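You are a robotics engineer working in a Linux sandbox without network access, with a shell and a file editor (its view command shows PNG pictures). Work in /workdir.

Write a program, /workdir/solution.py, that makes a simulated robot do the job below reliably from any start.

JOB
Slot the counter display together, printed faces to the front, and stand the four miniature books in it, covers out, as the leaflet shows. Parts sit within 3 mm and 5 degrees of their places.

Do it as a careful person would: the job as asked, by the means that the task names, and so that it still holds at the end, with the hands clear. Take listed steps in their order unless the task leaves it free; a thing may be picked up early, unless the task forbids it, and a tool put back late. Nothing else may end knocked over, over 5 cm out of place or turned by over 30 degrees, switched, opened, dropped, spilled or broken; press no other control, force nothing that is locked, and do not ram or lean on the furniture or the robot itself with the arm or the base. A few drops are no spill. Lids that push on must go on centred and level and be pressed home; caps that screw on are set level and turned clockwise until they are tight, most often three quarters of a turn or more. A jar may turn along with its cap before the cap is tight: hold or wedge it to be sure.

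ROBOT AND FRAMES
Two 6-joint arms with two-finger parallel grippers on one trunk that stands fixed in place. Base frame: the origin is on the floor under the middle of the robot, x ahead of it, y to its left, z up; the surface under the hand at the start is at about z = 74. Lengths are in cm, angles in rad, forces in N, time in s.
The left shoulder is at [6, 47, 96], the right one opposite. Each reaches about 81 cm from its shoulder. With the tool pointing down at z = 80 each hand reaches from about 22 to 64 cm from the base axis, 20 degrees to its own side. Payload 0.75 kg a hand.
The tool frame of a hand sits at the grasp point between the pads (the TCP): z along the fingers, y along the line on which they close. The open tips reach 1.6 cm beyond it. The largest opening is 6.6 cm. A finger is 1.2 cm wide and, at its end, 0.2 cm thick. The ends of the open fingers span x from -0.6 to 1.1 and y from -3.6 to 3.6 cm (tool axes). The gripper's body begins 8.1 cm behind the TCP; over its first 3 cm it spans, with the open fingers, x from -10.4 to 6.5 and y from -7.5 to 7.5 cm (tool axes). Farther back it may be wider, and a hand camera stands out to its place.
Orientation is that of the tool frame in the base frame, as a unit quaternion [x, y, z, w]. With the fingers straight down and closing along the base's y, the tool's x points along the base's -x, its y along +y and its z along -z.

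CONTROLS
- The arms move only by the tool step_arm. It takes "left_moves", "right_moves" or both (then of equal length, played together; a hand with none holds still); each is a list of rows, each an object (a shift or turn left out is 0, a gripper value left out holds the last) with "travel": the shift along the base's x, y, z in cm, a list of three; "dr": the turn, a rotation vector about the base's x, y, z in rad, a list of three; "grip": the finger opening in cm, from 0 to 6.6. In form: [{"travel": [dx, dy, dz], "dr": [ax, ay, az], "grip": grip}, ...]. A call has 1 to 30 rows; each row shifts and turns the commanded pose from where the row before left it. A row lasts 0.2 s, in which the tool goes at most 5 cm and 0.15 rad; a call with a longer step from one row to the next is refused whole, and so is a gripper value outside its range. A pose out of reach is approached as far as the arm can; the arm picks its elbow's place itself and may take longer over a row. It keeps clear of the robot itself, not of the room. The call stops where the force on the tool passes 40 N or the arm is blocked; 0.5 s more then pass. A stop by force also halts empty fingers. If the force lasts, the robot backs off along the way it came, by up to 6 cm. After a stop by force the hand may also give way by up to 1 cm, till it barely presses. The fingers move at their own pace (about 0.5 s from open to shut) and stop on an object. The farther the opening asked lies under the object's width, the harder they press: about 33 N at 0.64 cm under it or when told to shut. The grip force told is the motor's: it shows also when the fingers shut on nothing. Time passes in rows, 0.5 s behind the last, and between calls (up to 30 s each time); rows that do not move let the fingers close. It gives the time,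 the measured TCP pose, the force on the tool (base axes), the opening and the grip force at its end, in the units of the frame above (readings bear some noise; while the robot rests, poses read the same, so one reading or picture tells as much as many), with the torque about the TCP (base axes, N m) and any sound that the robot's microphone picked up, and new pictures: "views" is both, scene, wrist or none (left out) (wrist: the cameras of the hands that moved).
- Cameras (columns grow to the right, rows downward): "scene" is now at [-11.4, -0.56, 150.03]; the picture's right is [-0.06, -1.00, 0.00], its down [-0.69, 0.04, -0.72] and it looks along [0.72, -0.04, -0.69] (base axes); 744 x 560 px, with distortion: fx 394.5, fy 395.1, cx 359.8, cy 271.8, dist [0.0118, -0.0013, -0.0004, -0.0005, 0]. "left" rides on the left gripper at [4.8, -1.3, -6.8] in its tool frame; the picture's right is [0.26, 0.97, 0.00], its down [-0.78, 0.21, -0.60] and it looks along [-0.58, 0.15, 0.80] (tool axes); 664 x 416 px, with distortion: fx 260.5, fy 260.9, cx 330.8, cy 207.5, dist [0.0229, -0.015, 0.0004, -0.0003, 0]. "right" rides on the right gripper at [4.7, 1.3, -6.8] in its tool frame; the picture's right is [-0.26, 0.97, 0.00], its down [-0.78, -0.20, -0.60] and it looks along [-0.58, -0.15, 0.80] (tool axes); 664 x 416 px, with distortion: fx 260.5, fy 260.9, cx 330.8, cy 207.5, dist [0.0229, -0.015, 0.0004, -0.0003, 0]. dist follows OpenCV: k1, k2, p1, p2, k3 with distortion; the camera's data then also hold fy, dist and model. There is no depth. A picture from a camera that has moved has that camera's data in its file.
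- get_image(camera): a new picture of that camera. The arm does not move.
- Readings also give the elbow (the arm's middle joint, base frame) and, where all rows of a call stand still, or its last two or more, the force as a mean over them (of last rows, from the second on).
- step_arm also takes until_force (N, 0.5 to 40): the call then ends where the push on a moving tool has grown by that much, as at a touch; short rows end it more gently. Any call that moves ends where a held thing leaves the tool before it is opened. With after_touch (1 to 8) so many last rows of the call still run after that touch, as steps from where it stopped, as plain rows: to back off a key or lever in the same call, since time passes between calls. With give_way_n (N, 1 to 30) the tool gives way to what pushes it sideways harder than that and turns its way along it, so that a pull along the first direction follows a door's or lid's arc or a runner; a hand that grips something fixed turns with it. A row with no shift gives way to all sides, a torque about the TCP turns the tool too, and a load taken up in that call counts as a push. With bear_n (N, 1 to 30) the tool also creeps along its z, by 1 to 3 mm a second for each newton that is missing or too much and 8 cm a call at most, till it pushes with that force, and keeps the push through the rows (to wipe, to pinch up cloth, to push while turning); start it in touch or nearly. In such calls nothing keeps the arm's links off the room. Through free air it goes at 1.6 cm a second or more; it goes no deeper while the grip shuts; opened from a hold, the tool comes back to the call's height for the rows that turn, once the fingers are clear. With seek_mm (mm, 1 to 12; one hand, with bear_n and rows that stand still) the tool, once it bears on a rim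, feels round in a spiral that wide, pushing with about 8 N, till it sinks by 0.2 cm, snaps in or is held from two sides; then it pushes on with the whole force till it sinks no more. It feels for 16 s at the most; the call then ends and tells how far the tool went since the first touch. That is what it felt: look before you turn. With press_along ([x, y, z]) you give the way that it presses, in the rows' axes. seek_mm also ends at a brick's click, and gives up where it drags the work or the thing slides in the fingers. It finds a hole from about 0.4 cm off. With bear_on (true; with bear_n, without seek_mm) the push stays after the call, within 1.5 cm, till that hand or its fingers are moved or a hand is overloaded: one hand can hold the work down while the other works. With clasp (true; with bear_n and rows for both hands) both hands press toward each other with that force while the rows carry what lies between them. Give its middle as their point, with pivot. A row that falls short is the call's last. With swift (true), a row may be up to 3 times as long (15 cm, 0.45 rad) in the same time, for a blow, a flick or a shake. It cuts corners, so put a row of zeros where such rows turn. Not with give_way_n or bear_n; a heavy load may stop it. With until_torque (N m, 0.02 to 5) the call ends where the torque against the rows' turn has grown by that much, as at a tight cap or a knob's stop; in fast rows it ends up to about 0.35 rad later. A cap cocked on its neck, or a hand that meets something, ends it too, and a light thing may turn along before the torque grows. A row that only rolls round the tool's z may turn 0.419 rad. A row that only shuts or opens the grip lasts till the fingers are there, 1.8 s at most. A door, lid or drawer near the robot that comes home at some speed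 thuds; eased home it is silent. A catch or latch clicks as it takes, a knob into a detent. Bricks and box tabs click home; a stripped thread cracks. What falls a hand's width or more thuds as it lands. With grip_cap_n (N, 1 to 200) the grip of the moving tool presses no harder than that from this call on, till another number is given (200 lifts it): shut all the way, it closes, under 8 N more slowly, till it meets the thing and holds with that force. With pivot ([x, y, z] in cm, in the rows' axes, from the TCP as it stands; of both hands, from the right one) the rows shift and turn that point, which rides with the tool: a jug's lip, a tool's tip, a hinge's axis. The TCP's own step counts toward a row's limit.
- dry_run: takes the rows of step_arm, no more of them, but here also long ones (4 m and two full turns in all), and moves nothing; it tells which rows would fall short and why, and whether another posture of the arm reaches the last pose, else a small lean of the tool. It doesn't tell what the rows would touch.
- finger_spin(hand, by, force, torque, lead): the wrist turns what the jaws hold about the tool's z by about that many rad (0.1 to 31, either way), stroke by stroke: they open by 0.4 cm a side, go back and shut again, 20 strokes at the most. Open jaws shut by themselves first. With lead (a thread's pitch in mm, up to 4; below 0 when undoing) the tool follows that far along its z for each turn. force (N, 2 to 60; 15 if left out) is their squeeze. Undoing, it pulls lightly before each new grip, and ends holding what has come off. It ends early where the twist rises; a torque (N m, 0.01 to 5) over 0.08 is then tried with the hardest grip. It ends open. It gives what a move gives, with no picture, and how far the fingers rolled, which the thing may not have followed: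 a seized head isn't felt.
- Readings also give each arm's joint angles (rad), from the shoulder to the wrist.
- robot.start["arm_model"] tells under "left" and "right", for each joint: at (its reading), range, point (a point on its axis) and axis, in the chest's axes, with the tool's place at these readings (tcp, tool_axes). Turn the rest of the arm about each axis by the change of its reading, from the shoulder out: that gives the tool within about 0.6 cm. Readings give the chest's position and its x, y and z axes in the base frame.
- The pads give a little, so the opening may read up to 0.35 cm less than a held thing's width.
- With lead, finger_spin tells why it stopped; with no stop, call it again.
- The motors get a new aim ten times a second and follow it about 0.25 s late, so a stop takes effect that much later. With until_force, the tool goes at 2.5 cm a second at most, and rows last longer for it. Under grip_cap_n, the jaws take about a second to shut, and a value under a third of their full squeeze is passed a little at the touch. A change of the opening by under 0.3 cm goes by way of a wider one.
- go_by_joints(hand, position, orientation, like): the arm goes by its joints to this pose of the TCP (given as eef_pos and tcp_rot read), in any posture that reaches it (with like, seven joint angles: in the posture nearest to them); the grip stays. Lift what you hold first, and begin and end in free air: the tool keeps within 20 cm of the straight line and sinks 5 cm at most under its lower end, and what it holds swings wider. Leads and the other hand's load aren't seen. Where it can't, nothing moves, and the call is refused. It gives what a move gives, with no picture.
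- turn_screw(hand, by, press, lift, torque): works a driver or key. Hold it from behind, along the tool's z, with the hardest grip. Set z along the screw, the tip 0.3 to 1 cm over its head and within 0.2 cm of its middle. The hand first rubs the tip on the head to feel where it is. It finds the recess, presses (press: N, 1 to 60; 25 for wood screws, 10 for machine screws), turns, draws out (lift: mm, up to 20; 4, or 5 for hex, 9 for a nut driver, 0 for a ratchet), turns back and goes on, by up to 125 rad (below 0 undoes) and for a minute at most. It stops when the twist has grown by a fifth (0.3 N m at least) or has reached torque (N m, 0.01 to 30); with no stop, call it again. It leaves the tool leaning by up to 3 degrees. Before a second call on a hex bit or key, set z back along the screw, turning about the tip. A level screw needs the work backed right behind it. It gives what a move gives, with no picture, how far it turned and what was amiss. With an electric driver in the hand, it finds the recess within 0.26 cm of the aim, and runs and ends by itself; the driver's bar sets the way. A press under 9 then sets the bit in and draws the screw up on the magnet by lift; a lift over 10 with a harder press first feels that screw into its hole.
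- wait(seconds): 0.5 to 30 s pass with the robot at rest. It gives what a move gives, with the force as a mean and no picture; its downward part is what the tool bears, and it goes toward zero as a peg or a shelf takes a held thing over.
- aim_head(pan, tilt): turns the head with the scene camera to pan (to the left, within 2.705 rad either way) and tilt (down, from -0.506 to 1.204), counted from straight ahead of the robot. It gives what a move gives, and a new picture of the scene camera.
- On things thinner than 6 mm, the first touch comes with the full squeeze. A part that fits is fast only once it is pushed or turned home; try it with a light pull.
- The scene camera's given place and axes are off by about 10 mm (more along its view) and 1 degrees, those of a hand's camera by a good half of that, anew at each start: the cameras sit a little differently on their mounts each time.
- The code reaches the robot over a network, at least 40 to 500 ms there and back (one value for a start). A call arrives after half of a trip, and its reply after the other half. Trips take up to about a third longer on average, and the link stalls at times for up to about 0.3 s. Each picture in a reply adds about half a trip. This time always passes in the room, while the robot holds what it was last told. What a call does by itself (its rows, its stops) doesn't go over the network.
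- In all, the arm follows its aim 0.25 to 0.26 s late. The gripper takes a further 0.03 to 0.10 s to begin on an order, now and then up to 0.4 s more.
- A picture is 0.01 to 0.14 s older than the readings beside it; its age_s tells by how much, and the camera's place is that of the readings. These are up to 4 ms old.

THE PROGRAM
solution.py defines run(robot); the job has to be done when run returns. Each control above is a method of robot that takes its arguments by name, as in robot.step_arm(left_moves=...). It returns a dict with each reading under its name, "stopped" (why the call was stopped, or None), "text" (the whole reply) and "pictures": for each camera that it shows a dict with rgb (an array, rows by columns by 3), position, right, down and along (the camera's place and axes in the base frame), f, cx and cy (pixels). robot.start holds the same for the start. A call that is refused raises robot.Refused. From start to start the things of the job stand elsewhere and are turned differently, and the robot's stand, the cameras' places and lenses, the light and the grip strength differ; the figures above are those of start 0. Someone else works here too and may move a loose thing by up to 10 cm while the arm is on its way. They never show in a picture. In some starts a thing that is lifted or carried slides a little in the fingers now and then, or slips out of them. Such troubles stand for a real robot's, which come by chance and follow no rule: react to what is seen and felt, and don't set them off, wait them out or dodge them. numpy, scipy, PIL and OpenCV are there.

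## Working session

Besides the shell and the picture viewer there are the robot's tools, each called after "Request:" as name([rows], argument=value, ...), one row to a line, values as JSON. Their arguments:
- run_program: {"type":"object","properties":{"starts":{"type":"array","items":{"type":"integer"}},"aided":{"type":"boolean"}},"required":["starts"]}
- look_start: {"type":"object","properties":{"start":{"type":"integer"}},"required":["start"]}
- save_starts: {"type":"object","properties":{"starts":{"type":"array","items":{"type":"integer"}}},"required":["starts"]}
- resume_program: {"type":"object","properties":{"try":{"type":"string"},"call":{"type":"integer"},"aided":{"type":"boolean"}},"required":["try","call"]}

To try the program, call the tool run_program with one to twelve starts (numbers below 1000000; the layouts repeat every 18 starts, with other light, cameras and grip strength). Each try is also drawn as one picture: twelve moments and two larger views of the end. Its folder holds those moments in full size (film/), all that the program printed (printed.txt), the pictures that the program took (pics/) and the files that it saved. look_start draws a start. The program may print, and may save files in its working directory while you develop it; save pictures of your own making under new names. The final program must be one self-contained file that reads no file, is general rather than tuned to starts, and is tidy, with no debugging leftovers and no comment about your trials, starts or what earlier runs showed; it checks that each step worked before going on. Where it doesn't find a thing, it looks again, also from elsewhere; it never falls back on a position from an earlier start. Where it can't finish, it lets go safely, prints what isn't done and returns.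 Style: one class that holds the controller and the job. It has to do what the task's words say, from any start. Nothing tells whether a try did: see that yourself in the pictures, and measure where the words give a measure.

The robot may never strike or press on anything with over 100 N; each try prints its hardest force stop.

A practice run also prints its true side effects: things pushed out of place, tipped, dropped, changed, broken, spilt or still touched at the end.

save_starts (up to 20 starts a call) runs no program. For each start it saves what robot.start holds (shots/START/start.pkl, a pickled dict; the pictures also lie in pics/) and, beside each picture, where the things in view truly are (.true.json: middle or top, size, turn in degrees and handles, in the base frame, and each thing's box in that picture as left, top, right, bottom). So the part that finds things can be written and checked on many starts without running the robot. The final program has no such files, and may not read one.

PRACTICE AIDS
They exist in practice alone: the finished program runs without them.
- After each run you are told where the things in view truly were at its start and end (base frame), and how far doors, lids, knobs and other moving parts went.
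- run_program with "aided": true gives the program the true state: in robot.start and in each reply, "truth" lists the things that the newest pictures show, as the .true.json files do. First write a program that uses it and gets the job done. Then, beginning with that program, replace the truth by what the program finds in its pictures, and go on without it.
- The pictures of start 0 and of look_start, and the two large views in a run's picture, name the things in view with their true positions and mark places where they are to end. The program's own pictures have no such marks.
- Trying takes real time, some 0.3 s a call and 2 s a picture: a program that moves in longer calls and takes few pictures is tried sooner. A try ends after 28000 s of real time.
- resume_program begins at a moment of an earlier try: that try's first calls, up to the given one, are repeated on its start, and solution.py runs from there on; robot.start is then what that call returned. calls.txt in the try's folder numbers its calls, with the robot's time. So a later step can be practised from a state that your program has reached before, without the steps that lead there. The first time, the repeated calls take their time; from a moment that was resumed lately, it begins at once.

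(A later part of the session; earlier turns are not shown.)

```bash
cd /workdir && cat src/e_search*.py src/f_plan*.py src/l_job*.py src/k_books*.py
```

```text
# ---------------------------------------------------------------- searching

def likeness(colours, want):
    """From 0 to 1, how well colours go with an expected one."""
    slack = 0.035 + 0.22 * np.hypot(want[1], want[2])
    return np.exp(-0.5 * (((colours - want) / [0.5, slack, slack]) ** 2).sum(-1))


def paint_map(view, paint, up):
    """For each pixel, what speaks for or against a face with this paint.

    A book's glossy cover is paler where it faces up."""
    if (paint, up) not in view.maps:
        sheen = 0.2 * up * any(paint == PAINTS[book] for book in BOOKS)
        alike = likeness(view.colours, np.array(paint) * (1 - sheen) - [SHADE * (1 - up), 0, 0])
        bare = np.exp(-0.5 * (view.colours[..., 1:] ** 2).sum(2) / 0.035 ** 2)
        worth = 0.35 if paint == PAINTS["pages"] else 1.0
        score = worth * np.minimum(1.5 * alike, 1) - (1 - alike) * (0.2 + 0.8 * bare)
        view.maps[paint, up] = np.pad(np.where(view.hidden, 0, score), 1).astype(np.float32)
    return view.maps[paint, up]


def skin(pieces, count):
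    """Points spread over shapes at their poses, with their normals and paints."""
    quads = np.vstack([carry(pose, shape.quads) for shape, pose in pieces])
    normals = np.vstack([shape.normals @ pose[:3, :3].T for shape, pose in pieces])
    paints = np.vstack([shape.paints for shape, _ in pieces])
    areas = np.concatenate([shape.areas for shape, _ in pieces])
    face = np.searchsorted(np.cumsum(areas), (np.arange(count) + 0.5) / count * areas.sum())
    u, v = (np.outer([0.7549, 0.5698], np.arange(count)) % 1)[..., None]
    a, b, c, d = quads[face].transpose(1, 0, 2)
    return (a + u * (b - a)) * (1 - v) + (d + u * (c - d)) * v, normals[face], paints[face]


def colour_match(view, camera, surface, stance, spots, least):
    """How well a picture shows a surface's colours, in this stance, at each of the spots.

    No pixel counts under least."""
    points, normals, paints = surface
    normals, back = normals @ stance[:3, :3].T, inverse(camera)
    kinds, kind = np.unique(np.c_[paints, normals[:, 2] > 0.6], axis=0, return_inverse=True)
    total = np.zeros(len(spots))
    for number, (*paint, up) in enumerate(kinds):
        chosen = (kind.ravel() == number) & (normals[:, 2] > -0.6)
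        seen = (carry(back, spots)[:, None] + carry(stance, points[chosen]) @ camera[:3, :3]).astype(np.float32)
        weight = -np.einsum("spi,pi->sp", seen, normals[chosen] @ camera[:3, :3]) / np.linalg.norm(seen, axis=2)
        pixels = seen[..., :2] / np.maximum(seen[..., 2:], 0.1) * view.focal + view.centre + 1.5
        column, row = np.clip(pixels, 0, view.size + 1).astype(int).transpose(2, 0, 1)
        total += (np.maximum(paint_map(view, tuple(paint), up)[row, column], least) * np.maximum(weight, 0)).sum(1)
    return 4 * total / len(points)


def search(frames, views, group, ways, xs, ys, height):
    """The best few places for a thing with all that stands in it, as matches and poses.

    Each of the ways to stand is tried all over the ranges of x and y, raised by
    what the function height gives for the ground there.  A picture in which
    other things hide a place has no say in it."""
    shape = frames[group[0]].shape
    pieces = [(frames[name].shape, inverse(placed(frames, group[0])) @ placed(frames, name)) for name in group]
    surface = skin(pieces, 240 * min(len(pieces), 2))
    pitch = min(1.2, np.sort(shape.high - shape.low)[1] / 8)

    def matches(spots, ways, least=-1.0):
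        spots[:, 2] = height(spots)
        total = np.zeros((len(ways), len(spots)))
        for view in views:
            camera = placed(frames, view.camera)
            points = carry(inverse(camera), np.vstack([spots + [0, 0, rise] for rise in (2, shape.high[2])]))
            rays = points / np.maximum(points[:, 2:], 0.1)
            depth = cast(bodies_before(frames, camera, group).values(), camera, rays)[0]
            clear = (depth > points[:, 2] - 5).reshape(2, -1).any(0)
            if clear.any():
                total[:, clear] += [colour_match(view, camera, surface, way, spots[clear], least) for way in ways]
        return total / len(views)

    spots = corners(np.arange(*xs, 3 * pitch), np.arange(*ys, 3 * pitch), [0])
    rough = matches(spots, ways[::max(1, len(ways) // 4)], -0.1 if group[0] in BOOKS else -1.0)
    spots = spots[np.argsort(-rough.max(0))[:16]]
    spots = (spots[:, None] + corners([-pitch, 0, pitch], [-pitch, 0, pitch], [0])).reshape(-1, 3)
    match = matches(spots, ways)
    best = []
    for stance, spot in zip(*np.unravel_index(np.argsort(-match, axis=None)[:400], match.shape)):
        pose = shift(*spots[spot]) @ ways[stance]
        box = carry(pose, corners(*zip(shape.low, shape.high)))
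        apart = (np.linalg.norm(box[:, None] - other, axis=2).min(1).max() > 2 * pitch for *_, other in best)
        if len(best) < 4 and all(apart):
            best.append((match[stance, spot], pose, box))
    return [entry[:2] for entry in best]


def stances(shape, yaws, tilts=((0, 0),)):
    """Poses of a shape that is tilted about x and y and then turned.

    Its middle is over the origin and its lowest corner on the ground."""
    poses = np.array([turn(z=yaw) @ turn(y=about_y) @ turn(x=about_x) for about_x, about_y in tilts for yaw in yaws])
    poses[:, :2, 3] = -poses[:, :2, 2] * shape.high[2] / 2
    poses[:, 2, 3] = -(poses[:, 2, :3] @ corners(*zip(shape.low, shape.high)).T).min(1)
    return poses


def level(pose):
    return abs(pose[2, 2]) > np.cos(2 * DEG)


def half_turns(shape):
    """What turns a shape back to front, and what turns it upside down, in its own place."""
    return turn(z=180), shift(z=shape.high[2]) @ turn(x=180)


def glimpse(frames, view, pose, spots, normal):
    """The colours at spots on a face at this pose, and how well each of them shows."""
    camera = placed(frames, view.camera)
    pose = inverse(camera) @ pose
    points = carry(pose, spots)
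    pixels = project(view, points)
    open_by = -(pose[:3, :3] @ normal) @ points.T / (points ** 2).sum(1) * view.focal[0]
    shown = (within(view, pixels, 3) & (points[:, 2] > 2) & (open_by > 1.2)
             & (lookup(view.hidden, pixels[:, None])[:, 0] == 0))
    if shown.any():
        points = points[shown]
        depth = cast(bodies_before(frames, camera).values(), camera, points / points[:, 2:])[0]
        shown[shown] = depth > points[:, 2] - 0.1
    return lookup(view.colours, pixels[:, None])[:, 0], shown * np.minimum(open_by / 3, 2)


def facing_vote(frames, view, name):
    """Above zero where a thing's marks show it as it is, below where it is back to front."""
    shape, pose = frames[name].shape, placed(frames, name)
    spots, normal, *paints = shape.marks
    leanings = []
    for way in (pose, pose @ half_turns(shape)[0]):
        colours, weights = glimpse(frames, view, way, spots, normal)
        first, second = (tone(paint, way[2, :3] @ normal) * [LIGHT, 1, 1] for paint in paints)
        share = (colours * [LIGHT, 1, 1] - second) @ (first - second) / np.sum((first - second) ** 2)
        leanings.append(np.mean(weights * np.clip(2.5 * (share - 0.3), -0.85, 0.85)))
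    return leanings[0] - leanings[1]


def cover_vote(frames, view, name):
    """Above zero where a book shows a bold title on its front cover, below where it does so on its back.

    The title is dark on the yellow book, and pale on the others."""
    spots = corners(np.linspace(-1.9, 1.9, 20), [-1.11], np.linspace(6.15, 7.1, 6))
    lettered, blank = np.abs(spots[:, 0]) < 1, np.abs(spots[:, 0]) > 1.4
    leanings = []
    for half in (0, 180):
        colours, weights = glimpse(frames, view, placed(frames, name) @ turn(z=half), spots, (0, -1, 0))
        ink = (colours[lettered, 0].mean() - colours[blank, 0].mean()) * (-1 if name == "yellow" else 1)
        leanings.append(weights.min() * np.clip(10 * (ink - 0.12), -0.85, 0.85))
    return leanings[0] - leanings[1]


def title_vote(frames, view, name):
    """Above zero where a thing shows lettering in its title's place, below where it does so upside down."""
    shape, pose = frames[name].shape, placed(frames, name)
    if shape.title is None:
        return 0.0
    halves = [glimpse(frames, view, way, shape.title, shape.marks[1]) for way in (pose, pose @ half_turns(shape)[1])]
    weights = np.minimum(halves[0][1], halves[1][1])
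    weights = np.minimum(weights[1:], weights[:-1]) * (np.diff(shape.title[:, 1]) == 0)
    upper, lower = (np.mean(weights * np.abs(np.diff(colours[:, 0]))) for colours, _ in halves)
    return weights.mean() * (upper - lower) / (upper + lower + 0.03)


# ---------------------------------------------------------------- the display

DOWN = turn(y=180)
TIP = 1.73
SIDES = ("left side", "right side")
CROSSES = ("back", "middle", "lip")
CARDS = SIDES + CROSSES + ("header",)
HOLDERS = ("cross holder", "side holder")
STANDS = HOLDERS + ("plinth",)
RANGES = {"cross holder": (-60, 0), "side holder": (-5, 52), "plinth": (-40, 40)}
ORDER = SIDES + ("step",) + CROSSES + ("header",) + BOOKS

# Where the cards wait, in their holder's axes.
RACKS = {
    "left side": ("side holder", shift(3.5, 6, BOARD) @ turn(z=90)),
    "right side": ("side holder", shift(-3.5, 6, BOARD) @ turn(z=90)),
    "lip": ("cross holder", shift(0, -13, BOARD)),
    "header": ("cross holder", shift(0, 0.5, BOARD)),
    "middle": ("cross holder", shift(0, 6.8, BOARD)),
    "back": ("cross holder", shift(0, 12.2, BOARD)),
}
SHELF = shift(0, -6.5, BOARD)

# Where the leaflet puts each part, in the plinth's axes.
SEATS = {
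    "left side": shift(-7.5, 0, 0.6) @ turn(z=90), "right side": shift(7.5, 0, 0.6) @ turn(z=90),
    "step": shift(0, 1.5, 2), "back": shift(0, 3.8, 2), "middle": shift(0, -0.8, 2), "lip": shift(0, -4.58, 2),
    "header": shift(0, 3.8, 17),
    "red": shift(-3.6, 1.5, 8), "green": shift(3.6, 1.5, 8),
    "yellow": shift(-3.6, -2.67, 2), "blue": shift(3.6, -2.67, 2),
}

# The heights over its seat at which each part comes to a narrow place.
GATES = {"left side": (1.4,), "right side": (1.4,), "step": (14.0,),
         "back": (14.0, 8.5, 5.45), "middle": (7.95, 6.0, 4.55, 3.4), "lip": (3.6, 1.8),
         "header": (2.0,), "red": (2.8,), "green": (2.8,), "yellow": (3.6,), "blue": (3.6,)}

# How closely each part is lined up before it goes in, along and across.
SLACKS = {**dict.fromkeys(SIDES, (0.13, 0.08)), "step": (0.1, 0.12), **dict.fromkeys(CROSSES, (0.11, 0.09)),
          "header": (0.15, 0.07), **dict.fromkeys(BOOKS, (0.15, 0.2))}

# How high over its seat a part may be let go, where the hand has no room lower down.
DROPS = {"middle": 1.5}

# The fingers' opening for taking each part, and for letting it go.
OPENINGS = {**dict.fromkeys(CARDS, (2.2, 1.2)), **dict.fromkeys(SIDES, (2.2, 2.2)),
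            **dict.fromkeys(BOOKS, (6.6, 6.35)), "step": (6.2, 5.0)}
APPROACH = 5.0
LIFT = shift(z=2.8)
WORK_YAW = -148
SUPPORT = 6.5

# The tilts about x and y in which a fallen book is searched for, and those in which one can be laid down.
TUMBLES = [tilts for tilts in product(range(0, 180, 30), range(-90, 91, 30)) if any(tilts)]
RESTS = ((0, 0), (90, 0), (-90, 0), (0, 90), (0, -90))

# How far poses may be off before a picture is looked at.
MOUNT_DOUBT = spread(0.5, 0.5, 0.9, 0.45, 0.45, 0.45)
HAND_DOUBT = spread(0.25, 0.25, 0.25, 0.6, 0.6, 0.6)
STAND_DOUBT = spread(0.35, 0.35, 0.01, 0.03, 0.03, 1.3)
SMALL_DOUBT = spread(0.4, 0.4, 0.02, 0.1, 0.1, 4)
FALLEN_DOUBT = spread(0.4, 0.4, 0.4, 4, 4, 4)
RACK_DOUBT = spread(0.3, 0.06, 0.02, 2.5, 0.1, 0.5)
SEAT_DOUBT = spread(0.01, 0.01, 0.01, 0.3, 0.05, 0.05)
NUDGE_DOUBT = spread(0.05, 0.05, 0.01, 0.05, 0.05, 0.7)
LEANING_DOUBT = spread(0.03, 0.02, 0.02, 1.5, 0.1, 0.1)
LANDING_DOUBT = spread(0.12, 0.05, 0.7, 1.5, 1.0, 0.3)
HOLD_DOUBT = spread(0.25, 0.05, 0.25, 1.5, 2.5, 1.5)
CLAMP_DOUBT = spread(0.25, 0.02, 0.25, 0.5, 2.5, 0.5)


def pinch(tip, tilt, flip, lean=0.0, across=0.0):
    """The tool's pose on a part, with the fingertips at tip.

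    The fingers close along the part's y, turned by across about z.  tilt takes
    the hand to the side in the fingers' plane, and lean takes it out of that plane."""
    return shift(*tip) @ turn(z=across) @ turn(x=lean) @ turn(y=tilt) @ DOWN @ turn(z=180 * flip) @ shift(z=-TIP)


def grasps(name, shape):
    """The ways to hold a part, each with its cost, the tool's pose for taking it and that for carrying it.

    A card that is taken with a lean straightens up between the fingers.  The
    header is best held with the camera on its printed side."""
    top = shape.high[2]
    if name in SIDES:
        ways = [(abs(tilt) / 25, (3.2 - tilt / 80, 0, 11.2), tilt, 0, 0) for tilt in range(-50, 11, 10)]
    elif name in BOOKS:
        ways = [(abs(tilt - 35) / 20 + 6 * (1.7 - depth), (0, 0, top - depth), tilt, 0, -90)
                for tilt in (25, 30, 35, 45, 55) for depth in (1.7, 1.25)]
    elif name == "step":
        ways = [(tilt / 25 + abs(x) / 3 + 2.3 - depth, (x, 0, top - depth), tilt, 0, 0)
                for tilt in (0, 10, 20, 30) for x in (2, 0, -2, -4) for depth in (2.3, 1.6)]
    else:
        depths = {lean: 2.2 if top > 10 and lean < 6 else 1.4 for lean in ((0, 5, 10, 15) if top > 8 else (0,))}
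        ways = [(tilt / 30 + abs(x) / 3 + lean / 3, (x, 0, top - depth), tilt, lean, 0)
                for tilt in (0, 10, 20, 30, 45, 60) for x in (0, -3, 3, 6) for lean, depth in depths.items()]
    flips = (0.7, 0.0) if name == "header" else (0.0, 0.33)
    return sorted([(cost + flips[flip], pinch(tip, tilt, flip, lean, across), pinch(tip, tilt, flip, 0, across))
                   for cost, tip, tilt, lean, across in ways for flip in (0, 1)], key=lambda way: way[0])


def all_round(shape):
    """The tool's poses for holding a book from any side, across its width or its thickness."""
    return [pinch((0, 0, shape.high[2] / 2 + 2.2 * np.cos(tilt * DEG)), tilt, flip, 0, across) @ shift(z=0.4)
            for tilt, flip, across in product(range(-180, 180, 15), (0, 1), (-90, 0))]


def finger_skin(gap):
    """Points along the fingers' edges, in the tool's axes."""
    points = []
    for sign in (1, -1):
        blade, root = finger_points(gap, sign)
        share = np.linspace(0, 1, 7)[:, None, None]
        points += [(blade[:4] * (1 - share) + blade[[4, 6, 5, 7]] * share).reshape(-1, 3), root]
    return np.vstack(points)


HAND_SKIN = np.vstack([box_skin(low, high, 2.2) for low, high in HAND_BOXES])


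def clearance(poses, points, boxes, floor=TABLE_Z, most=4.0):
    """For each pose, how near points that ride on it come to the boxes or the floor."""
    poses = np.reshape(poses, (-1, 4, 4))
    middle = (points.min(0) + points.max(0)) / 2
    radius = np.linalg.norm(points - middle, axis=1).max()
    least = np.minimum((poses[:, 2, :3] @ points.T).min(1) + poses[:, 2, 3] - floor, most)
    if not boxes:
        return least
    places, lows, highs = map(np.array, zip(*boxes))
    local = (poses[:, :3] @ np.append(middle, 1) - places[:, None, :3, 3]) @ places[:, :3, :3]
    bounds = np.linalg.norm(local - np.clip(local, lows[:, None], highs[:, None]), axis=2) - radius
    for number in np.argsort(bounds.min(1)):
        near = bounds[number] < least
        if near.any():
            least[near] = np.minimum(least[near], box_distance(poses[near], points, boxes[number]))
    return least


def forearm_room(arm, angles, boxes):
    """For rows of angles, how near the forearm comes to the boxes."""
    return clearance(forward(arm, angles)[1][2], np.linspace(arm.points[2], arm.points[4], 8), boxes, most=7.5) - 3.5


def joint_line(arm, start, end, pace):
    """Joint angles along a straight line in joint space, eased at both ends, its start left out."""
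    poses = forward(arm, np.linspace(start, end, 7))[0]
    steps = np.abs([difference(b, a) for a, b in zip(poses, poses[1:])])
    length = 6 * max(np.linalg.norm(steps[:, :3], axis=1).max(), 28 * np.linalg.norm(steps[:, 3:], axis=1).max())
    count = int(max(length, 20 * np.abs(end - start).max()) / pace) + 3
    speeds = np.minimum(np.minimum(np.arange(count), np.arange(count)[::-1]) * 0.4 + 0.3, 1)
    return start + np.outer(np.cumsum(speeds) / speeds.sum(), end - start)

    # ------------------------------------------------------------ the job

    def assemble(self):
        """Goes on with the leaflet's steps from where they stand."""
        for hand in self.hands.values():
            if hand.errand is not None:
                self.put(hand, hand.errand)
        if not self.done and not self.hands["left"].held:
            self.set_plinth()
        while True:
            waiting = [name for name in ORDER if name not in self.done]
            if not waiting:
                self.review()
                if len(self.done) == len(ORDER):
                    return
            elif seated := [name for name in waiting if self.seated(name)]:
                self.tick_off(seated[0])
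            else:
                self.fit_in(self.hands["left"].held or self.next_book(waiting) if waiting[0] in BOOKS else waiting[0])

    def back_out(self):
        """Takes the hands, with what they still hold, out of the work."""
        self.note(self.robot.wait(seconds=1))
        for hand in self.hands.values():
            if hand.held and not self.holding(hand):
                slotted = hand.held in CARDS and self.entering(hand.held)
                self.dropped.add(hand.held)
                self.let_go(hand, OPENINGS[hand.held][1], "plinth" if slotted else None)
            elif hand.held and self.entering(hand.held):
                rise = GATES[hand.held][0] + 2 - self.offsets(hand.held)[:, 2].min()
                self.slide(hand, shift(z=rise) @ self.pose(hand.name), 0.6, free=False)
            elif self.room_along(hand, hand.angles, self.boxes(self.things()))[0] < min(0.3 + 0.4 * self.setbacks, 1.9):
                self.slide(hand, shift(z=3) @ self.pose(hand.name) @ shift(z=0 if hand.held else -2), 0.6, free=False)

    def withdraw(self):
        """Sets down whatever is still held, and takes the hands clear."""
        with suppress(RuntimeError, self.robot.Refused):
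            self.back_out()
        for hand in self.hands.values():
            with suppress(RuntimeError, self.robot.Refused):
                if hand.held:
                    self.set_aside(hand)
                self.park(hand)

    def work(self):
        """Does the whole job, goes on after troubles, and says how it ended."""
        surveyed = False
        for _ in range(25):
            try:
                if not surveyed:
                    self.survey()
                    surveyed, self.setbacks = True, 0
                else:
                    self.back_out()
                    self.take_stock()
                self.assemble()
                break
            except (RuntimeError, self.robot.Refused) as trouble:
                print("Trouble:", trouble)
                self.setbacks += 1
                if self.setbacks > 6:
                    break
        self.withdraw()
        missing = [name for name in ORDER if name not in self.done or name in self.gone]
        print("Not in place: " + ", ".join(missing) if missing else "The display is assembled and the books are in it.")

    # ------------------------------------------------------------ the books

    def watch_side(self, name, pose):
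        """Looks at that narrow side of a book which faces along the x axis of this pose."""
        hand = self.worker(name)
        self.watch(hand, carry(pose, corners([2.9], [0], [2, 4, 6, 8])), yaw_of(pose), 38 + 25 * abs(pose[2, 0]))
        if not self.inspect(name, hand.name, "scene"):
            raise RuntimeError(f"the {name} is not where it was")

    def check_facing(self, name):
        """Looks at a book's narrow sides till it is plain which is the spine, and at which end that has its title."""
        for side in (1, -1):
            if self.votes[name][0] < 0.5:
                self.watch_side(name, self.pose(name) @ turn(z=0 if self.pose(name)[1, 0] * side > 0 else 180))
        if self.votes[name][1] < 0.5 and self.pose(name)[2, 0] < 0.7:
            self.watch_side(name, self.pose(name) @ turn(z=180))

    def strains(self, name, places, grips):
        """A table of what it costs to hold a book by each of the grips at each of the places."""
        hand, boxes = self.worker(name), self.boxes(self.things(name))
        table = np.full((len(grips), len(places)), 100.0)
        for row, grip in zip(table, grips):
            down = -(places @ grip)[:, 2, 2]
            able = (down > 0.4) & (self.angles_for(hand, places @ grip)[1] > 0.3)
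            if able.any():
                gap = self.span(name, grip)[1]
                row[able] = 3 * (1 - down[able]) + self.strain(hand, places[able], grip, gap, boxes)
        return table

    def plan_turn(self, name):
        """The first of up to three moves that stand a book where it can be taken from the side of its cover."""
        shape, pose = self.shapes[name], self.pose(name)
        grips, usual = all_round(shape), [grip for _, grip, _ in grasps(name, shape)]
        taking = self.strains(name, pose[None], grips) + [[self.staleness(name, grip)] for grip in grips]
        goals = self.free_places(name, stances(shape, range(-10, 350, 30), RESTS[:1] if pose[2, 2] > 0.9 else RESTS))
        if taking.min() >= 100 or not len(goals):
            return Record(cost=np.inf)
        goals = goals[np.unique((np.linspace(0, 1, 900) ** 2 * (len(goals) - 1)).astype(int))]
        holding = self.strains(name, goals, grips) + 0.05 * np.linalg.norm(goals[:, :2, 3] - pose[:2, 3], axis=1)
        onward = (self.strains(name, goals, usual) + self.strains(name, self.seat(name)[None], usual)).min(0)
        onward += 100 * (goals[:, 2, 2] < 0.9)
        for _ in range(2):
            onward = np.minimum(onward, 6 + (holding + (holding + onward).min(1, keepdims=True)).min(0))
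        costs = taking + holding + onward
        grip, goal = np.unravel_index(costs.argmin(), costs.shape)
        return Record(cost=costs.min(), name=name, taking=grips[grip], carrying=grips[grip], goal=goals[goal])

    def turn_book(self, names):
        """Moves that one of these books which is soonest made ready to be taken."""
        plans = [plan for plan in map(self.plan_turn, names) if plan.cost < 100]
        if not plans:
            raise RuntimeError("none of the books can be reached")
        plan = min(plans, key=lambda plan: plan.cost)
        hand = self.worker(plan.name)
        self.take(hand, plan.name, plan)
        self.put(hand, plan.goal)
        self.expect(plan.name, hand.name, "scene")

    def next_book(self, names):
        """The book that is easiest to put in, the left ones first.

        Where none can be put in as it stands or lies, one is turned."""
        for _ in range(7):
            for name in names:
                self.check_facing(name)
            costs = [self.grasp_for(name).cost + 0.3 * SEATS[name][0, 3] + 1.1 - 3 * bool(self.frames[name].parent)
                     + 100 * (self.pose(name)[2, 2] < 0.9) for name in names]
            if min(costs) < 90:
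                return names[np.argmin(costs)]
            self.turn_book([name for name in names if self.frames[name].parent is None])
        raise RuntimeError("none of the books can be reached")

    def review(self):
        """Looks at the books once more from above their covers, and takes those off the list that have moved."""
        hand, plinth = self.hands["left"], self.pose("plinth")
        tops = np.vstack([carry(self.seat(name), corners([-2.8, 2.8], [-1.1], [8.3])) for name in BOOKS])
        self.watch(hand, tops, yaw_of(plinth) - 90 + (0, -20, 20)[self.setbacks % 3], 50, 17)
        unseen = {name for name in BOOKS if not self.inspect(name, *HANDS)}
        self.gone = self.gone - set(BOOKS) | unseen
        if self.gone:
            raise RuntimeError(f"the {min(self.gone)} is not to be seen in its place")
        self.done = [name for name in self.done if name not in BOOKS or self.fault(name) < 0.25 or self.seated(name)]
```

View /workdir/runs/037_start189/film.png

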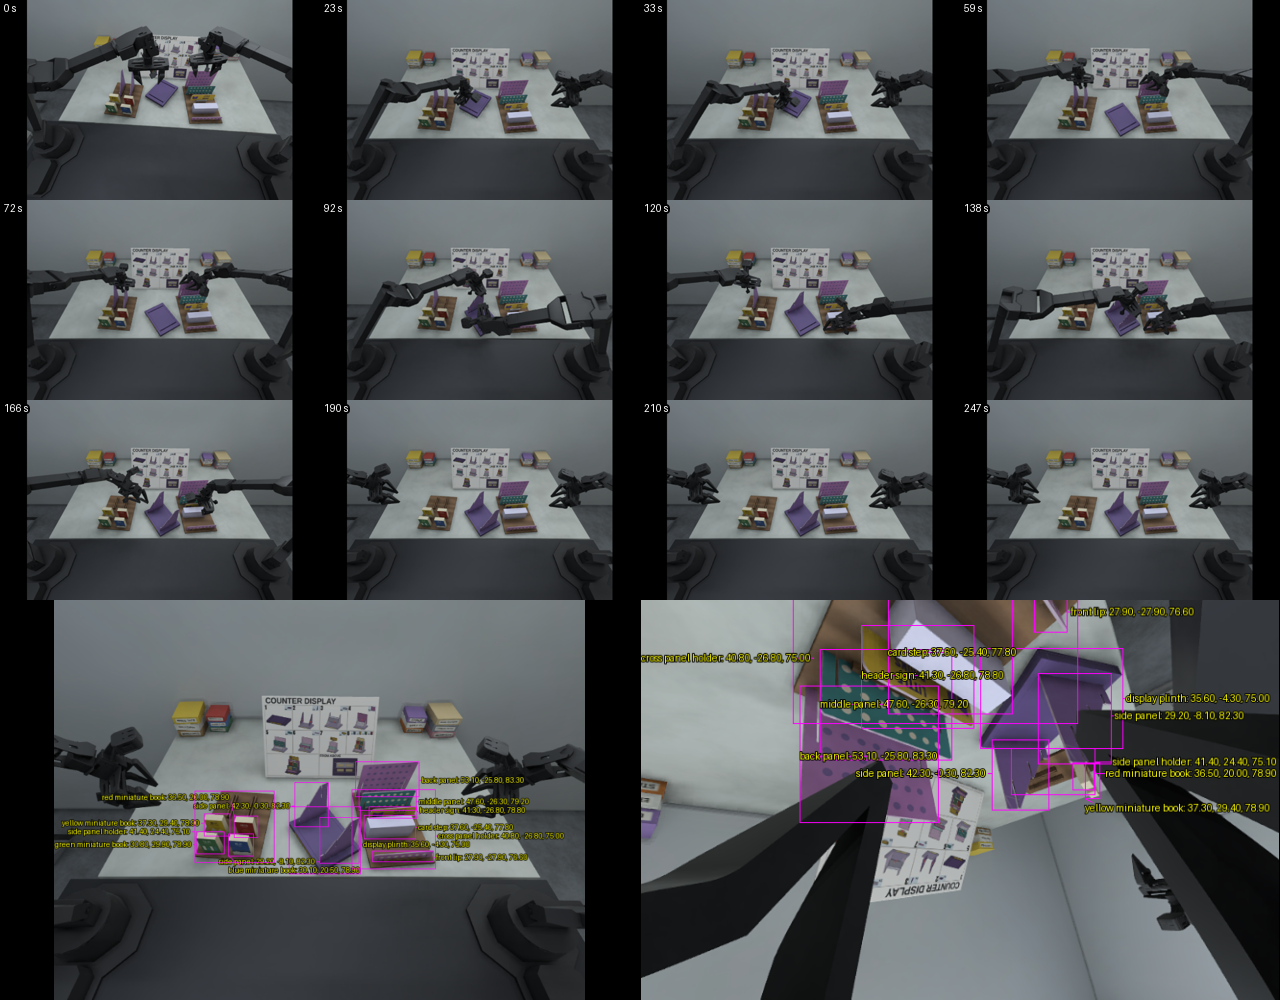

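```bash
cd /workdir && sed -n 100,135p runs/037_start189/calls.txt | cut -c1-200; python3 sheet.py a 037_start189 81 112 113 115 116 127; cat sheet.py
```

```text
100 177.4 s step_arm
101 180.2 s step_arm
102 181.7 s wait
103 184.3 s step_arm
104 187.5 s step_arm
105 189.9 s step_arm
106 190.0 s get_image
107 190.1 s get_image
108 190.2 s get_image
109 194.2 s step_arm
110 195.8 s wait
111 199.0 s step_arm
112 199.1 s get_image
113 199.2 s get_image
114 199.3 s get_image
115 203.9 s step_arm
116 205.5 s wait
117 209.6 s step_arm
118 209.7 s get_image
119 209.8 s get_image
120 209.9 s get_image
121 214.0 s step_arm
122 215.5 s wait
123 218.7 s step_arm
124 218.8 s get_image
125 218.9 s get_image
126 219.0 s get_image
127 223.1 s step_arm
128 224.7 s wait
129 227.8 s step_arm
130 227.9 s get_image
131 228.0 s get_image
132 228.2 s get_image
133 232.8 s step_arm
134 234.4 s wait
135 238.2 s step_arm
#!/usr/bin/env python3
import sys,cv2,numpy as np
def sheet(ims,cols=2,out='tmp/a.png'):
    h=max(i.shape[0] for i in ims);w=max(i.shape[1] for i in ims)
    ims=[cv2.copyMakeBorder(i,0,h-i.shape[0],0,w-i.shape[1],cv2.BORDER_CONSTANT) for i in ims]
    while len(ims)%cols: ims.append(ims[0]*0)
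    cv2.imwrite(out,np.vstack([np.hstack(ims[i:i+cols]) for i in range(0,len(ims),cols)]))
if __name__=='__main__':
    import glob
    out,run=sys.argv[1:3]
    ims=[]
    for n in sys.argv[3:]:
        f=glob.glob(f'runs/{run}*/pics/{n}*.png')[0]
        im=cv2.imread(f); im=np.clip(im*1.3,0,255).astype('u1'); cv2.putText(im,f.split('/')[-1],(5,15),0,.5,(0,255,255)); ims.append(im)
    sheet(ims,out=f'tmp/{out}.png')Traceback (most recent call last):
  File "/workdir/sheet.py", line 13, in <module>
    f=glob.glob(f'runs/{run}*/pics/{n}*.png')[0]
      ~~~~~~~~~~~~~~~~~~~~~~~~~~~~~~~~~~~~~~~^^^
IndexError: list index out of range
```

View /workdir/tmp/a.png

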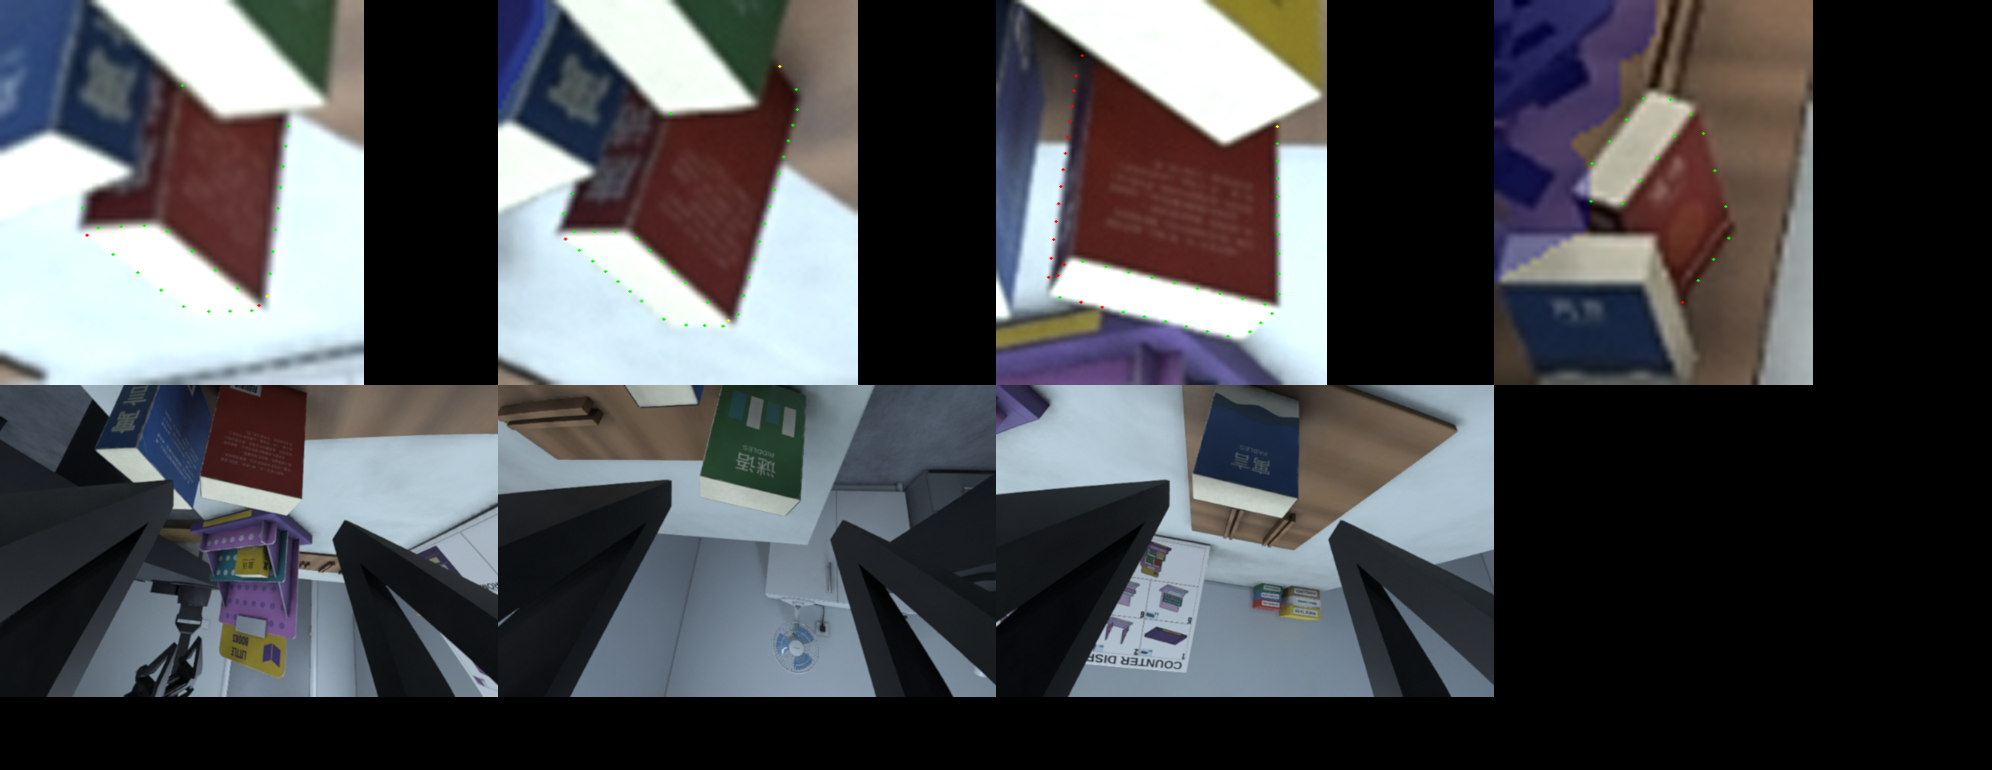

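```bash
cd /workdir && cat src/j_fit*.py; sed -n 100,255p src/a_geom.py
```

```text
    # ------------------------------------------------------------ fitting the parts in

    def seat(self, name):
        return self.pose("plinth") @ SEATS[name]

    def worker(self, name):
        return self.hands["left" if name in SIDES + BOOKS else "right"]

    def stand_by(self, hand, name, grasp):
        """Takes the other hand to where it sees a part go into its seat."""
        seat, entry = self.seat(name), GATES[name][0]
        tools = [shift(z=rise) @ seat @ grasp @ shift(z=-back)
                 for rise, back in ((0, 0), (entry + 2, 0), (0, APPROACH))]
        wide = min(self.shapes[name].high[0], 7.5)
        points = carry(seat, corners(np.linspace(-wide, wide, 5), [0], np.linspace(entry * 0.4, entry + 3, 3)))
        azimuth = yaw_of(self.pose("plinth")) - (90 if hand.name == "right" else 0) + (0, -25, 25)[self.setbacks % 3]
        self.watch(self.other(hand), points, azimuth, busy=self.angles_for(hand, np.array(tools))[0])

    def foot(self, hand):
        """The two ends of the held part's foot, in the tool's axes."""
        wide = min(self.shapes[hand.held].high[0], 7.5)
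        return carry(inverse(self.pose(hand.name)) @ self.pose(hand.held), [(-wide, 0, 0), (wide, 0, 0)])

    def offsets(self, name):
        """How far the two ends of a part's foot are from their places, in the seat's axes."""
        wide = min(self.shapes[name].high[0], 7.5)
        ends = np.array([(-wide, 0, 0), (wide, 0, 0)])
        return carry(inverse(self.seat(name)) @ self.pose(name), ends) - ends

    def berth(self, name, height):
        """The pose at this height over its seat in which a part is in line with those that stand there.

        The middle panel keeps a little to the front till it has passed the step's edge."""
        seat = self.seat(name)
        if name == "header":
            back = inverse(seat) @ self.pose("back")
            return seat @ shift(-back[0, 3]) @ back @ shift(z=15 + height)
        if name not in CROSSES + ("step",):
            return seat @ shift(z=height)
        crossing = (SEATS[name][1, 3], 0, min(height, GATES[name][0]) + 1.4)
        left, right = (carry(inverse(seat) @ self.pose(side), crossing) for side in SIDES)
        middle = (left + right)[:2] / 2 - [0, 0.12 * (name == "middle" and height > 5)]
        return seat @ shift(*middle, height) @ turn(z=np.arctan2(*(right - left)[1::-1]) / DEG)

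    def over(self, hand, height):
        return self.tool_for(hand, self.berth(hand.held, height))

    def height(self, name):
        """How high over its seat the higher end of a part's foot is."""
        return self.offsets(name)[:, 2].max()

    def astray(self, hand):
        """How far the held part's foot is out of line, along and across."""
        level = self.offsets(hand.held)[:, 2].mean()
        return self.miss(hand, self.over(hand, level), self.foot(hand), self.seat(hand.held))[:2]

    def line_up(self, hand, start, height):
        """Brings the held part into line at this height, as both hands' cameras see it."""
        name = hand.held
        slack = np.array(SLACKS[name])
        for _ in range(3):
            self.settle(hand, self.over(hand, start), self.over(hand, height),
                        [*slack, 0.3], self.foot(hand), self.seat(name))
            self.expect(name, *HANDS)
            if np.all(self.astray(hand) < slack + 0.1) and np.ptp(self.offsets(name)[:, 2]) < 0.3:
                return

    def push(self, hand, start, end, aside=(0, 0)):
        """Lowers the held part in one stroke, and works it down where it catches on an edge."""
        name, middle = hand.held, self.foot(hand).mean(0)
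        aim = shift(*self.seat(name)[:2, :2] @ aside)
        self.stroke(hand, aim @ self.over(hand, start), aim @ self.over(hand, end), middle, free=False)
        for radius in (0.25, 0.35):
            if self.height(name) > end + 0.25 and np.all(self.astray(hand) < 0.42):
                self.wiggle(hand, middle, radius, 0.2)
        self.expect(name, *HANDS)

    def thread(self, hand):
        """Takes the held part through each of the narrow places over its seat."""
        name, ceiling = hand.held, np.inf
        for gate in GATES[name]:
            for attempt in range(7):
                start = min(gate + 0.45 + RUN_UP, max(ceiling, gate + 1.2))
                if self.height(name) < gate - 0.3:
                    break
                if attempt == 6:
                    raise RuntimeError(f"the {name} does not go in")
                if attempt or gate == GATES[name][0]:
                    self.line_up(hand, start, gate + 0.45)
                else:
                    start = self.height(name)
                self.push(hand, start, gate - 0.6)
            ceiling = gate - 0.4

    def sidle(self, hand):
        """Takes the step in between the sides, which may lean.

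        It goes in askew, so that one back corner comes first and eases its side outward."""
        middle = (inverse(self.seat("step")) @ self.berth("step", 10))[0, 3]
        way = (-1 if middle > 0 else 1) * (-1) ** self.setbacks

        def tool(aside, height, yaw):
            place = shift(middle + way * aside, 0, height) @ turn(z=way * yaw) @ shift(y=-2)
            return self.tool_for(hand, self.seat("step") @ place)

        self.settle(hand, tool(-0.5, 14.6, 6), tool(-0.5, 13, 6), 0.22, self.foot(hand), self.seat("step"))
        self.expect("step", *HANDS)
        for stops in ([(-0.5, 10.9, 6)], [(0.4, 10.9, 6), (0.4, 8.7, 6)], [(-middle * way, 7.8, 0)]):
            for stop in stops:
                self.slide(hand, tool(*stop), 0.35, free=False)
            self.expect("step", *HANDS)
            if self.height("step") > stops[-1][1] + 0.85:
                raise RuntimeError("the step does not go in")

    def entering(self, name):
        """Whether a part is over its seat and between the others."""
        offsets = self.offsets(name)
        return np.abs(offsets[:, :2]).max() < 3.5 and offsets[:, 2].min() < GATES[name][0] + 1

    def porch(self, name):
        """Where a part waits before it goes in, in its seat's axes."""
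        return shift(0, -2 * (name not in CARDS), GATES[name][0] + 2)

    def grasp_for(self, name):
        entries = [self.porch(name) @ turn(z=yaw) for yaw in ((-7, 7) if name == "step" else (0,))]
        return self.choose(self.worker(name), name, self.seat(name) @ shift(z=DROPS.get(name, 0)), entries)

    def cramped(self, hand):
        """Whether the held part has slid so far in the fingers that the hand has no room at its seat."""
        tool = self.over(hand, DROPS.get(hand.held, 0))
        return np.min(self.hand_room(hand, tool[None], OPENINGS[hand.held][1], self.boxes(self.things()))) < -0.15

    def fetch(self, name):
        """Takes a part and holds it over its seat."""
        hand = self.worker(name)
        if hand.held and name not in CARDS and self.cramped(hand):
            self.set_aside(hand)
        if not hand.held:
            grasp = self.grasp_for(name)
            self.stand_by(hand, name, grasp.carrying)
            self.take(hand, name, grasp)
        if not self.entering(name):
            self.travel(hand, self.tool_for(hand, self.seat(name) @ self.porch(name)))
        self.stand_by(hand, name, inverse(self.pose(name)) @ self.pose(hand.name))
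        self.expect(name, *HANDS)
        if name not in CARDS and self.cramped(hand):
            raise RuntimeError(f"the {name} has slid in the fingers")
        return hand

    def centre(self, hand, start, weights):
        """Sets the held part down from this height, and again while it lands beside its place, along or across."""
        name, aside = hand.held, np.zeros(2)
        for attempt in range(5):
            self.push(hand, start, -0.1, aside)
            off = self.offsets(name).mean(0)[:2] * np.sign(weights)
            if np.linalg.norm(off * weights) < 0.11 + 0.015 * attempt:
                return
            aside -= 0.6 * off

    def lower(self, hand):
        """Takes the held part from its last narrow place down to its seat.

        A cross panel may slide the last of the way by itself."""
        name = hand.held
        if name == "header":
            self.centre(hand, 1.4, (1, 0))
        elif name in CARDS:
            self.push(hand, self.height(name), DROPS.get(name, -0.1))
        else:
            if self.height(name) > 3:
                self.slide(hand, self.over(hand, 2), 0.6, free=False)
            self.line_up(hand, 2, 0.5)
            self.centre(hand, 2, (0.6, 1.2) if name == "step" else (1, 1))
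        if self.height(name) > (GATES[name][-1] - 0.6 if name in CROSSES else 0.4):
            raise RuntimeError(f"the {name} does not go home")

    def fault(self, name):
        """How far (cm) a part that has been let go is from its place; 5 degrees count as 0.3."""
        if self.frames[name].parent != "plinth":
            return np.inf
        offsets = self.offsets(name)
        if name in CARDS:
            return max(0.8 * self.height(name), abs(offsets[:, 0].mean()) * (name == "header"))
        if name == "step":
            return np.abs(offsets * [0.8, 1.2, 0.8]).max()
        return max(np.linalg.norm(offsets.mean(0)), 0.06 * abs(wrap(yaw_of(self.pose(name)) - yaw_of(self.seat(name)))))

    def seated(self, name):
        """Whether a part is in its place.  After each try, less is asked of it."""
        return self.fault(name) < min((0.195 if name in SIDES + CROSSES else 0.13) + 0.035 * self.tries[name], 0.3)

    def fit_in(self, name):
        """Puts a part in its place, and looks whether it stays there."""
        if self.tries[name] >= 5:
            raise RuntimeError(f"the {name} does not stay in its place")
        hand = self.fetch(name)
        if name != "step":
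            self.thread(hand)
        elif self.height(name) > 7:
            self.sidle(hand)
        self.lower(hand)
        self.let_go(hand, OPENINGS[name][1], "plinth")
        self.tries[name] += 1
        if name not in CARDS:
            self.come_to_rest(name, SEATS[name])
        elif self.height(name) > 0.6:
            landings = [SEATS[name], self.frames[name].pose]
            self.likeliest(self.look(*HANDS), [name, "plinth", *self.done], [], landings, 1.0)
        self.expect(name, *HANDS)
        self.setbacks = 0

    def tick_off(self, name):
        """Counts a part as done.  One that stands in slots can do no more than lean."""
        self.done.append(name)
        if name in SIDES + CROSSES:
            lean = rotvec(inverse(SEATS[name]) @ self.frames[name].pose)[0] / DEG
            self.frames[name].pose = SEATS[name] @ turn(x=lean)
    cuts = sorted({x for x, _ in outline})
    for a, b in zip(cuts, cuts[1:]):
        spans = [np.interp([a, b], *zip(*sorted(side))) for side in sides
                 if min(side)[0] <= a and max(side)[0] >= b]
        low, high = sorted(spans, key=sum)
        strip = [(a, low[0]), (b, low[1]), (b, high[1]), (a, high[0])]
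        faces.append(([(x, front, z) for x, z in strip], paints[0]))
        faces.append(([(x, back, z) for x, z in strip[::-1]], paints[1]))
    for p, q in sides:
        wall = [(p[0], front, p[1]), (p[0], back, p[1]), (q[0], back, q[1]), (q[0], front, q[1])]
        faces.append((wall, paints[2](p, q)))
        edges += [(wall[0], wall[3]), (wall[1], wall[2]), (wall[0], wall[1])]
    return faces, edges


def block(xs, ys, zs, paint, front=None, left=None):
    outline = [(xs[0], zs[0]), (xs[1], zs[0]), (xs[1], zs[1]), (xs[0], zs[1])]
    walls = lambda p, q: left if left and p[0] == q[0] == xs[0] else paint
    return prism(outline, *ys, (front or paint, front or paint, walls))


def card(outline, paint, back=None):
    return prism(outline, -0.15, 0.15, (paint, back or paint, lambda p, q: "rim"))


def solid(pieces, boxes=None, dots=(), dot_paints=None, marks=None, title=None):
    """Faces for casting rays, points along the edges for fitting, boxes to keep clear of.

    marks are spots, their normal and two paints: they show the first paint,
    and the spots that lie opposite show the second.  title are lettered spots on the same face."""
    quads = np.array([quad for faces, _ in pieces for quad, _ in faces], float)
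    normals = np.cross(quads[:, 2] - quads[:, 0], quads[:, 3] - quads[:, 1])
    areas = np.linalg.norm(normals, axis=1) / 2
    points, ways, order, line = [], [], [], []
    for number, (a, b) in enumerate(np.array([e for _, edges in pieces for e in edges], float)):
        length = np.linalg.norm(b - a)
        count = int(max(1, length // SPACING))
        points.append(a + np.outer((np.arange(count) + 0.5) / count, b - a))
        ways.append(np.tile((b - a) / length, (count, 1)))
        order.append(np.arange(count) - count // 2)
        line.append(np.full(count, number))
    printed = sum(map(len, points))
    angles = np.arange(16) * np.pi / 8
    for x, z in dots:
        points.append(np.c_[x + 0.55 * np.cos(angles), np.full(16, -0.151), z + 0.55 * np.sin(angles)])
        ways.append(np.c_[-np.sin(angles), np.zeros(16), np.cos(angles)])
        order.append(np.arange(16))
        line.append(np.full(16, len(line)))
    points, order = np.vstack(points), np.concatenate(order)
    printed = np.arange(len(points)) >= printed
    low, high = quads.min((0, 1)), quads.max((0, 1))
    return Record(
        quads=quads, normals=normals / (2 * areas[:, None]), areas=areas,
        paints=np.array([PAINTS[paint] for faces, _ in pieces for _, paint in faces]),
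        points=points, ways=np.vstack(ways), order=order, line=np.concatenate(line),
        printed=printed, dot_paints=dot_paints, marks=marks, title=title, low=low, high=high,
        boxes=np.array(boxes or [(low, high)], float), rim=points[(order % 8 == 0) & ~printed])


def cross_panel(height, slot, paint, rows, dot):
    outline = [(-9, 0)]
    for x in (-7.5, 7.5):
        outline += [(x - 0.33, 0), (x - 0.18, 0.15), (x - 0.18, slot),
                    (x + 0.18, slot), (x + 0.18, 0.15), (x + 0.33, 0)]
    outline += [(9, 0), (9, height - 0.4), (8.6, height), (-8.6, height), (-9, height - 0.4)]
    dots = [(x, height - 1.6 - 3 * row) for x in np.linspace(-6.5, 6.5, 7) for row in range(rows)]
    return solid([card(outline, paint, "plain")], dots=dots, dot_paints=(dot, paint))


def make_shapes():
    groove = [(-10, 0), (10, 0), (10, 2)]
    for x in (7.5, -7.5):
        groove += [(x + 0.33, 2), (x + 0.18, 1.85), (x + 0.18, 0.6),
                   (x - 0.18, 0.6), (x - 0.18, 1.85), (x - 0.33, 2)]
    groove.append((-10, 2))
    walls = lambda p, q: ("plinth" if {p[1], q[1]} <= {0, 2} else "bevel" if 2 in (p[1], q[1]) else "slot")
    side = [(-5.8, 0), (5.8, 0), (6, 0.2), (6, 15.2), (5.8, 15.4), (4.15, 15.4), (3.98, 15.23),
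            (3.98, 9.9), (3.62, 9.9), (3.62, 15.23), (3.45, 15.4), (-0.45, 9.35), (-0.62, 9.18),
            (-0.62, 5.95), (-0.98, 5.95), (-0.98, 9.18), (-1.15, 9.35), (-4.2, 5.0), (-4.37, 4.83),
            (-4.37, 3.2), (-4.73, 3.2), (-4.73, 4.83), (-4.9, 5.0), (-6, 5.0), (-6, 0.2)]
    sign = [(-7.5, 2), (7.5, 2), (7.5, 6.8), (7.15, 7.65), (6.3, 8), (-6.3, 8), (-7.15, 7.65), (-7.5, 6.8)]

    def rails(x, y, long, gap, top, across=True):
        spans = [(-gap / 2 - 0.4, -gap / 2), (gap / 2, gap / 2 + 0.4)]
        if across:
            return [block((x - long, x + long), (y + a, y + b), (BOARD, top), "wood") for a, b in spans]
        return [block((x + a, x + b), (y - long, y + long), (BOARD, top), "wood") for a, b in spans]

    shapes = {
        "plinth": solid([prism(groove, -6.06, 6.06, ("plinth", "plinth", walls)),
                         block((-10, 10), (-7.3, -6.06), (0, 2), "plinth"),
                         block((-10, 10), (6.06, 7.3), (0, 2), "plinth"),
                         block((-6, 6), (-7.32, -7.3), (0.45, 1.55), "gold")],
                        marks=(corners(np.linspace(-5, 5, 11), [-7.33], [0.85, 1.15]), (0, -1, 0), "gold", "plinth")),
        "step": solid([block((-7.2, 7.2), (-2, 2), (0, 6), "step")]),
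        "back": cross_panel(17, 8.5, "pink", 5, "spot"),
        "middle": cross_panel(8.8, 4.55, "teal", 3, "dot"),
        "lip": cross_panel(3.6, 1.8, "pink", 1, "dot"),
        "header": solid([card(sign, "gold", "plain"),
                         block((-3.5, 3.5), (-0.45, -0.18), (0, 2.8), "clip"),
                         (block((-3.5, 3.5), (0.18, 0.45), (0, 2.8), "clip")[0], [])]),
        "side holder": solid([block((-10, 10), (-13.5, 13.5), (0, BOARD), "wood")]
                             + rails(-3.5, 6, 5, 0.38, 2.2, False) + rails(3.5, 6, 5, 0.38, 2.2, False),
                             [((-10, -13.5, 0), (10, 13.5, BOARD)), ((-4.2, 1, 0), (4.2, 11, 2.2))]),
        "cross holder": solid([block((-10, 10), (-15, 15), (0, BOARD), "wood")]
                              + rails(0, -13, 6, 0.38, 2) + rails(0, 0.5, 2.5, 1.0, 2)
                              + rails(0, 6.8, 6, 0.38, 2) + rails(0, 12.2, 6, 0.38, 2),
                              [((-10, -15, 0), (10, 15, BOARD)), ((-6, -13.7, 0), (6, -12.3, 2)),
                               ((-6, -0.5, 0), (6, 13, 2))]),
    }
    stairs = [((x, -0.15, 0), (6, 0.15, z)) for x, z in
              ((-6, 5), (-4.2, 6.4), (-3.2, 7.9), (-2.2, 9.4), (-0.45, 10.9), (0.5, 12.4), (1.5, 13.9), (2.5, 15.4))]
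    shapes["left side"] = shapes["right side"] = solid([card(side, "violet")], stairs)
    for book in BOOKS:
        spine = corners([-2.81], [-0.5, 0, 0.5], np.linspace(1, 7.2, 8))
        shapes[book] = solid([block((-2.8, 2.8), (-1.1, 1.1), (0, 8.2), "pages", book, book)],
                             marks=(spine, (-1, 0, 0), book, "pages"),
                             title=corners([-2.81], np.linspace(-0.5, 0.5, 5), np.linspace(4.6, 7.4, 15)))
    return shapes


def finger_points(gap, sign):
    """The corners of a finger's blade and of its root, in the tool's axes."""
    blade = [(0.78, 0, 1.73), (-0.2, 0, 1.73), (0.78, 0.22, 1.73), (-0.2, 0.22, 1.73),
             (1.64, 0.43, -2.5), (1.64, 2.03, -2.5), (-1.73, 0.43, -2.5), (-1.73, 2.03, -2.5)]
    root = [(x, y, z) for x, z in ((1.7, -2.5), (2.75, -3.5), (2.95, -4.6), (2.7, -6.2), (2.0, -8.1),
                                   (-1.73, -2.5), (-2.64, -5), (-2.64, -8.1))
            for y in (0.43 - 0.1 * (z + 2.5), 2.2 - 0.25 * max(z + 2.5, -3))]
    return [(np.array(part) + [0, gap / 2, 0]) * [1, sign, 1] for part in (blade, root)]


def finger_shape(gap):
    """The three edges of each finger that its own camera sees in outline."""
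    lines = [((0.78, 0, 1.735), (-0.197, 0, 1.735), 0.25, 0.75, 5),
             ((-0.197, 0, 1.735), (-2.638, 0.68, -5), 0.06, 0.8, 20),
             ((0.781, 0.216, 1.735), (1.642, 2.035, -2.5), 0.06, 0.8, 20)]
    points, ways, inner = [], [], []
    for sign in (1, -1):
        for a, b, first, last, count in lines:
            along = np.linspace(first, last, count)[:, None]
            spots = (np.add(a, along * np.subtract(b, a)) + [0, gap / 2, 0]) * [1, sign, 1]
            points.append(spots)
            ways.append(np.tile(np.subtract(b, a) * [1, sign, 1], (count, 1)))
            inner.append(np.c_[np.full(count, 0.2), np.full(count, sign * (gap / 2 + 0.4)), spots[:, 2] - 0.6])
    line = np.concatenate([np.full(len(spots), number) for number, spots in enumerate(points)])
    return np.vstack(points), np.vstack(ways), np.vstack(inner), line


def corners(xs, ys, zs):
    return np.array([(x, y, z) for x in xs for y in ys for z in zs], float)


HAND_BOXES = np.array([[(-2.4, -7.5, -11.2), (2.4, 7.5, -8.1)],
                       [(-3, -3.5, -22), (3, 3.5, -11)],
                       [(-10.6, -2.3, -15.5), (-3, 2.3, -9.8)],
                       [(2.4, -2.5, -9.0), (6.5, 2.5, -6.5)]])
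```

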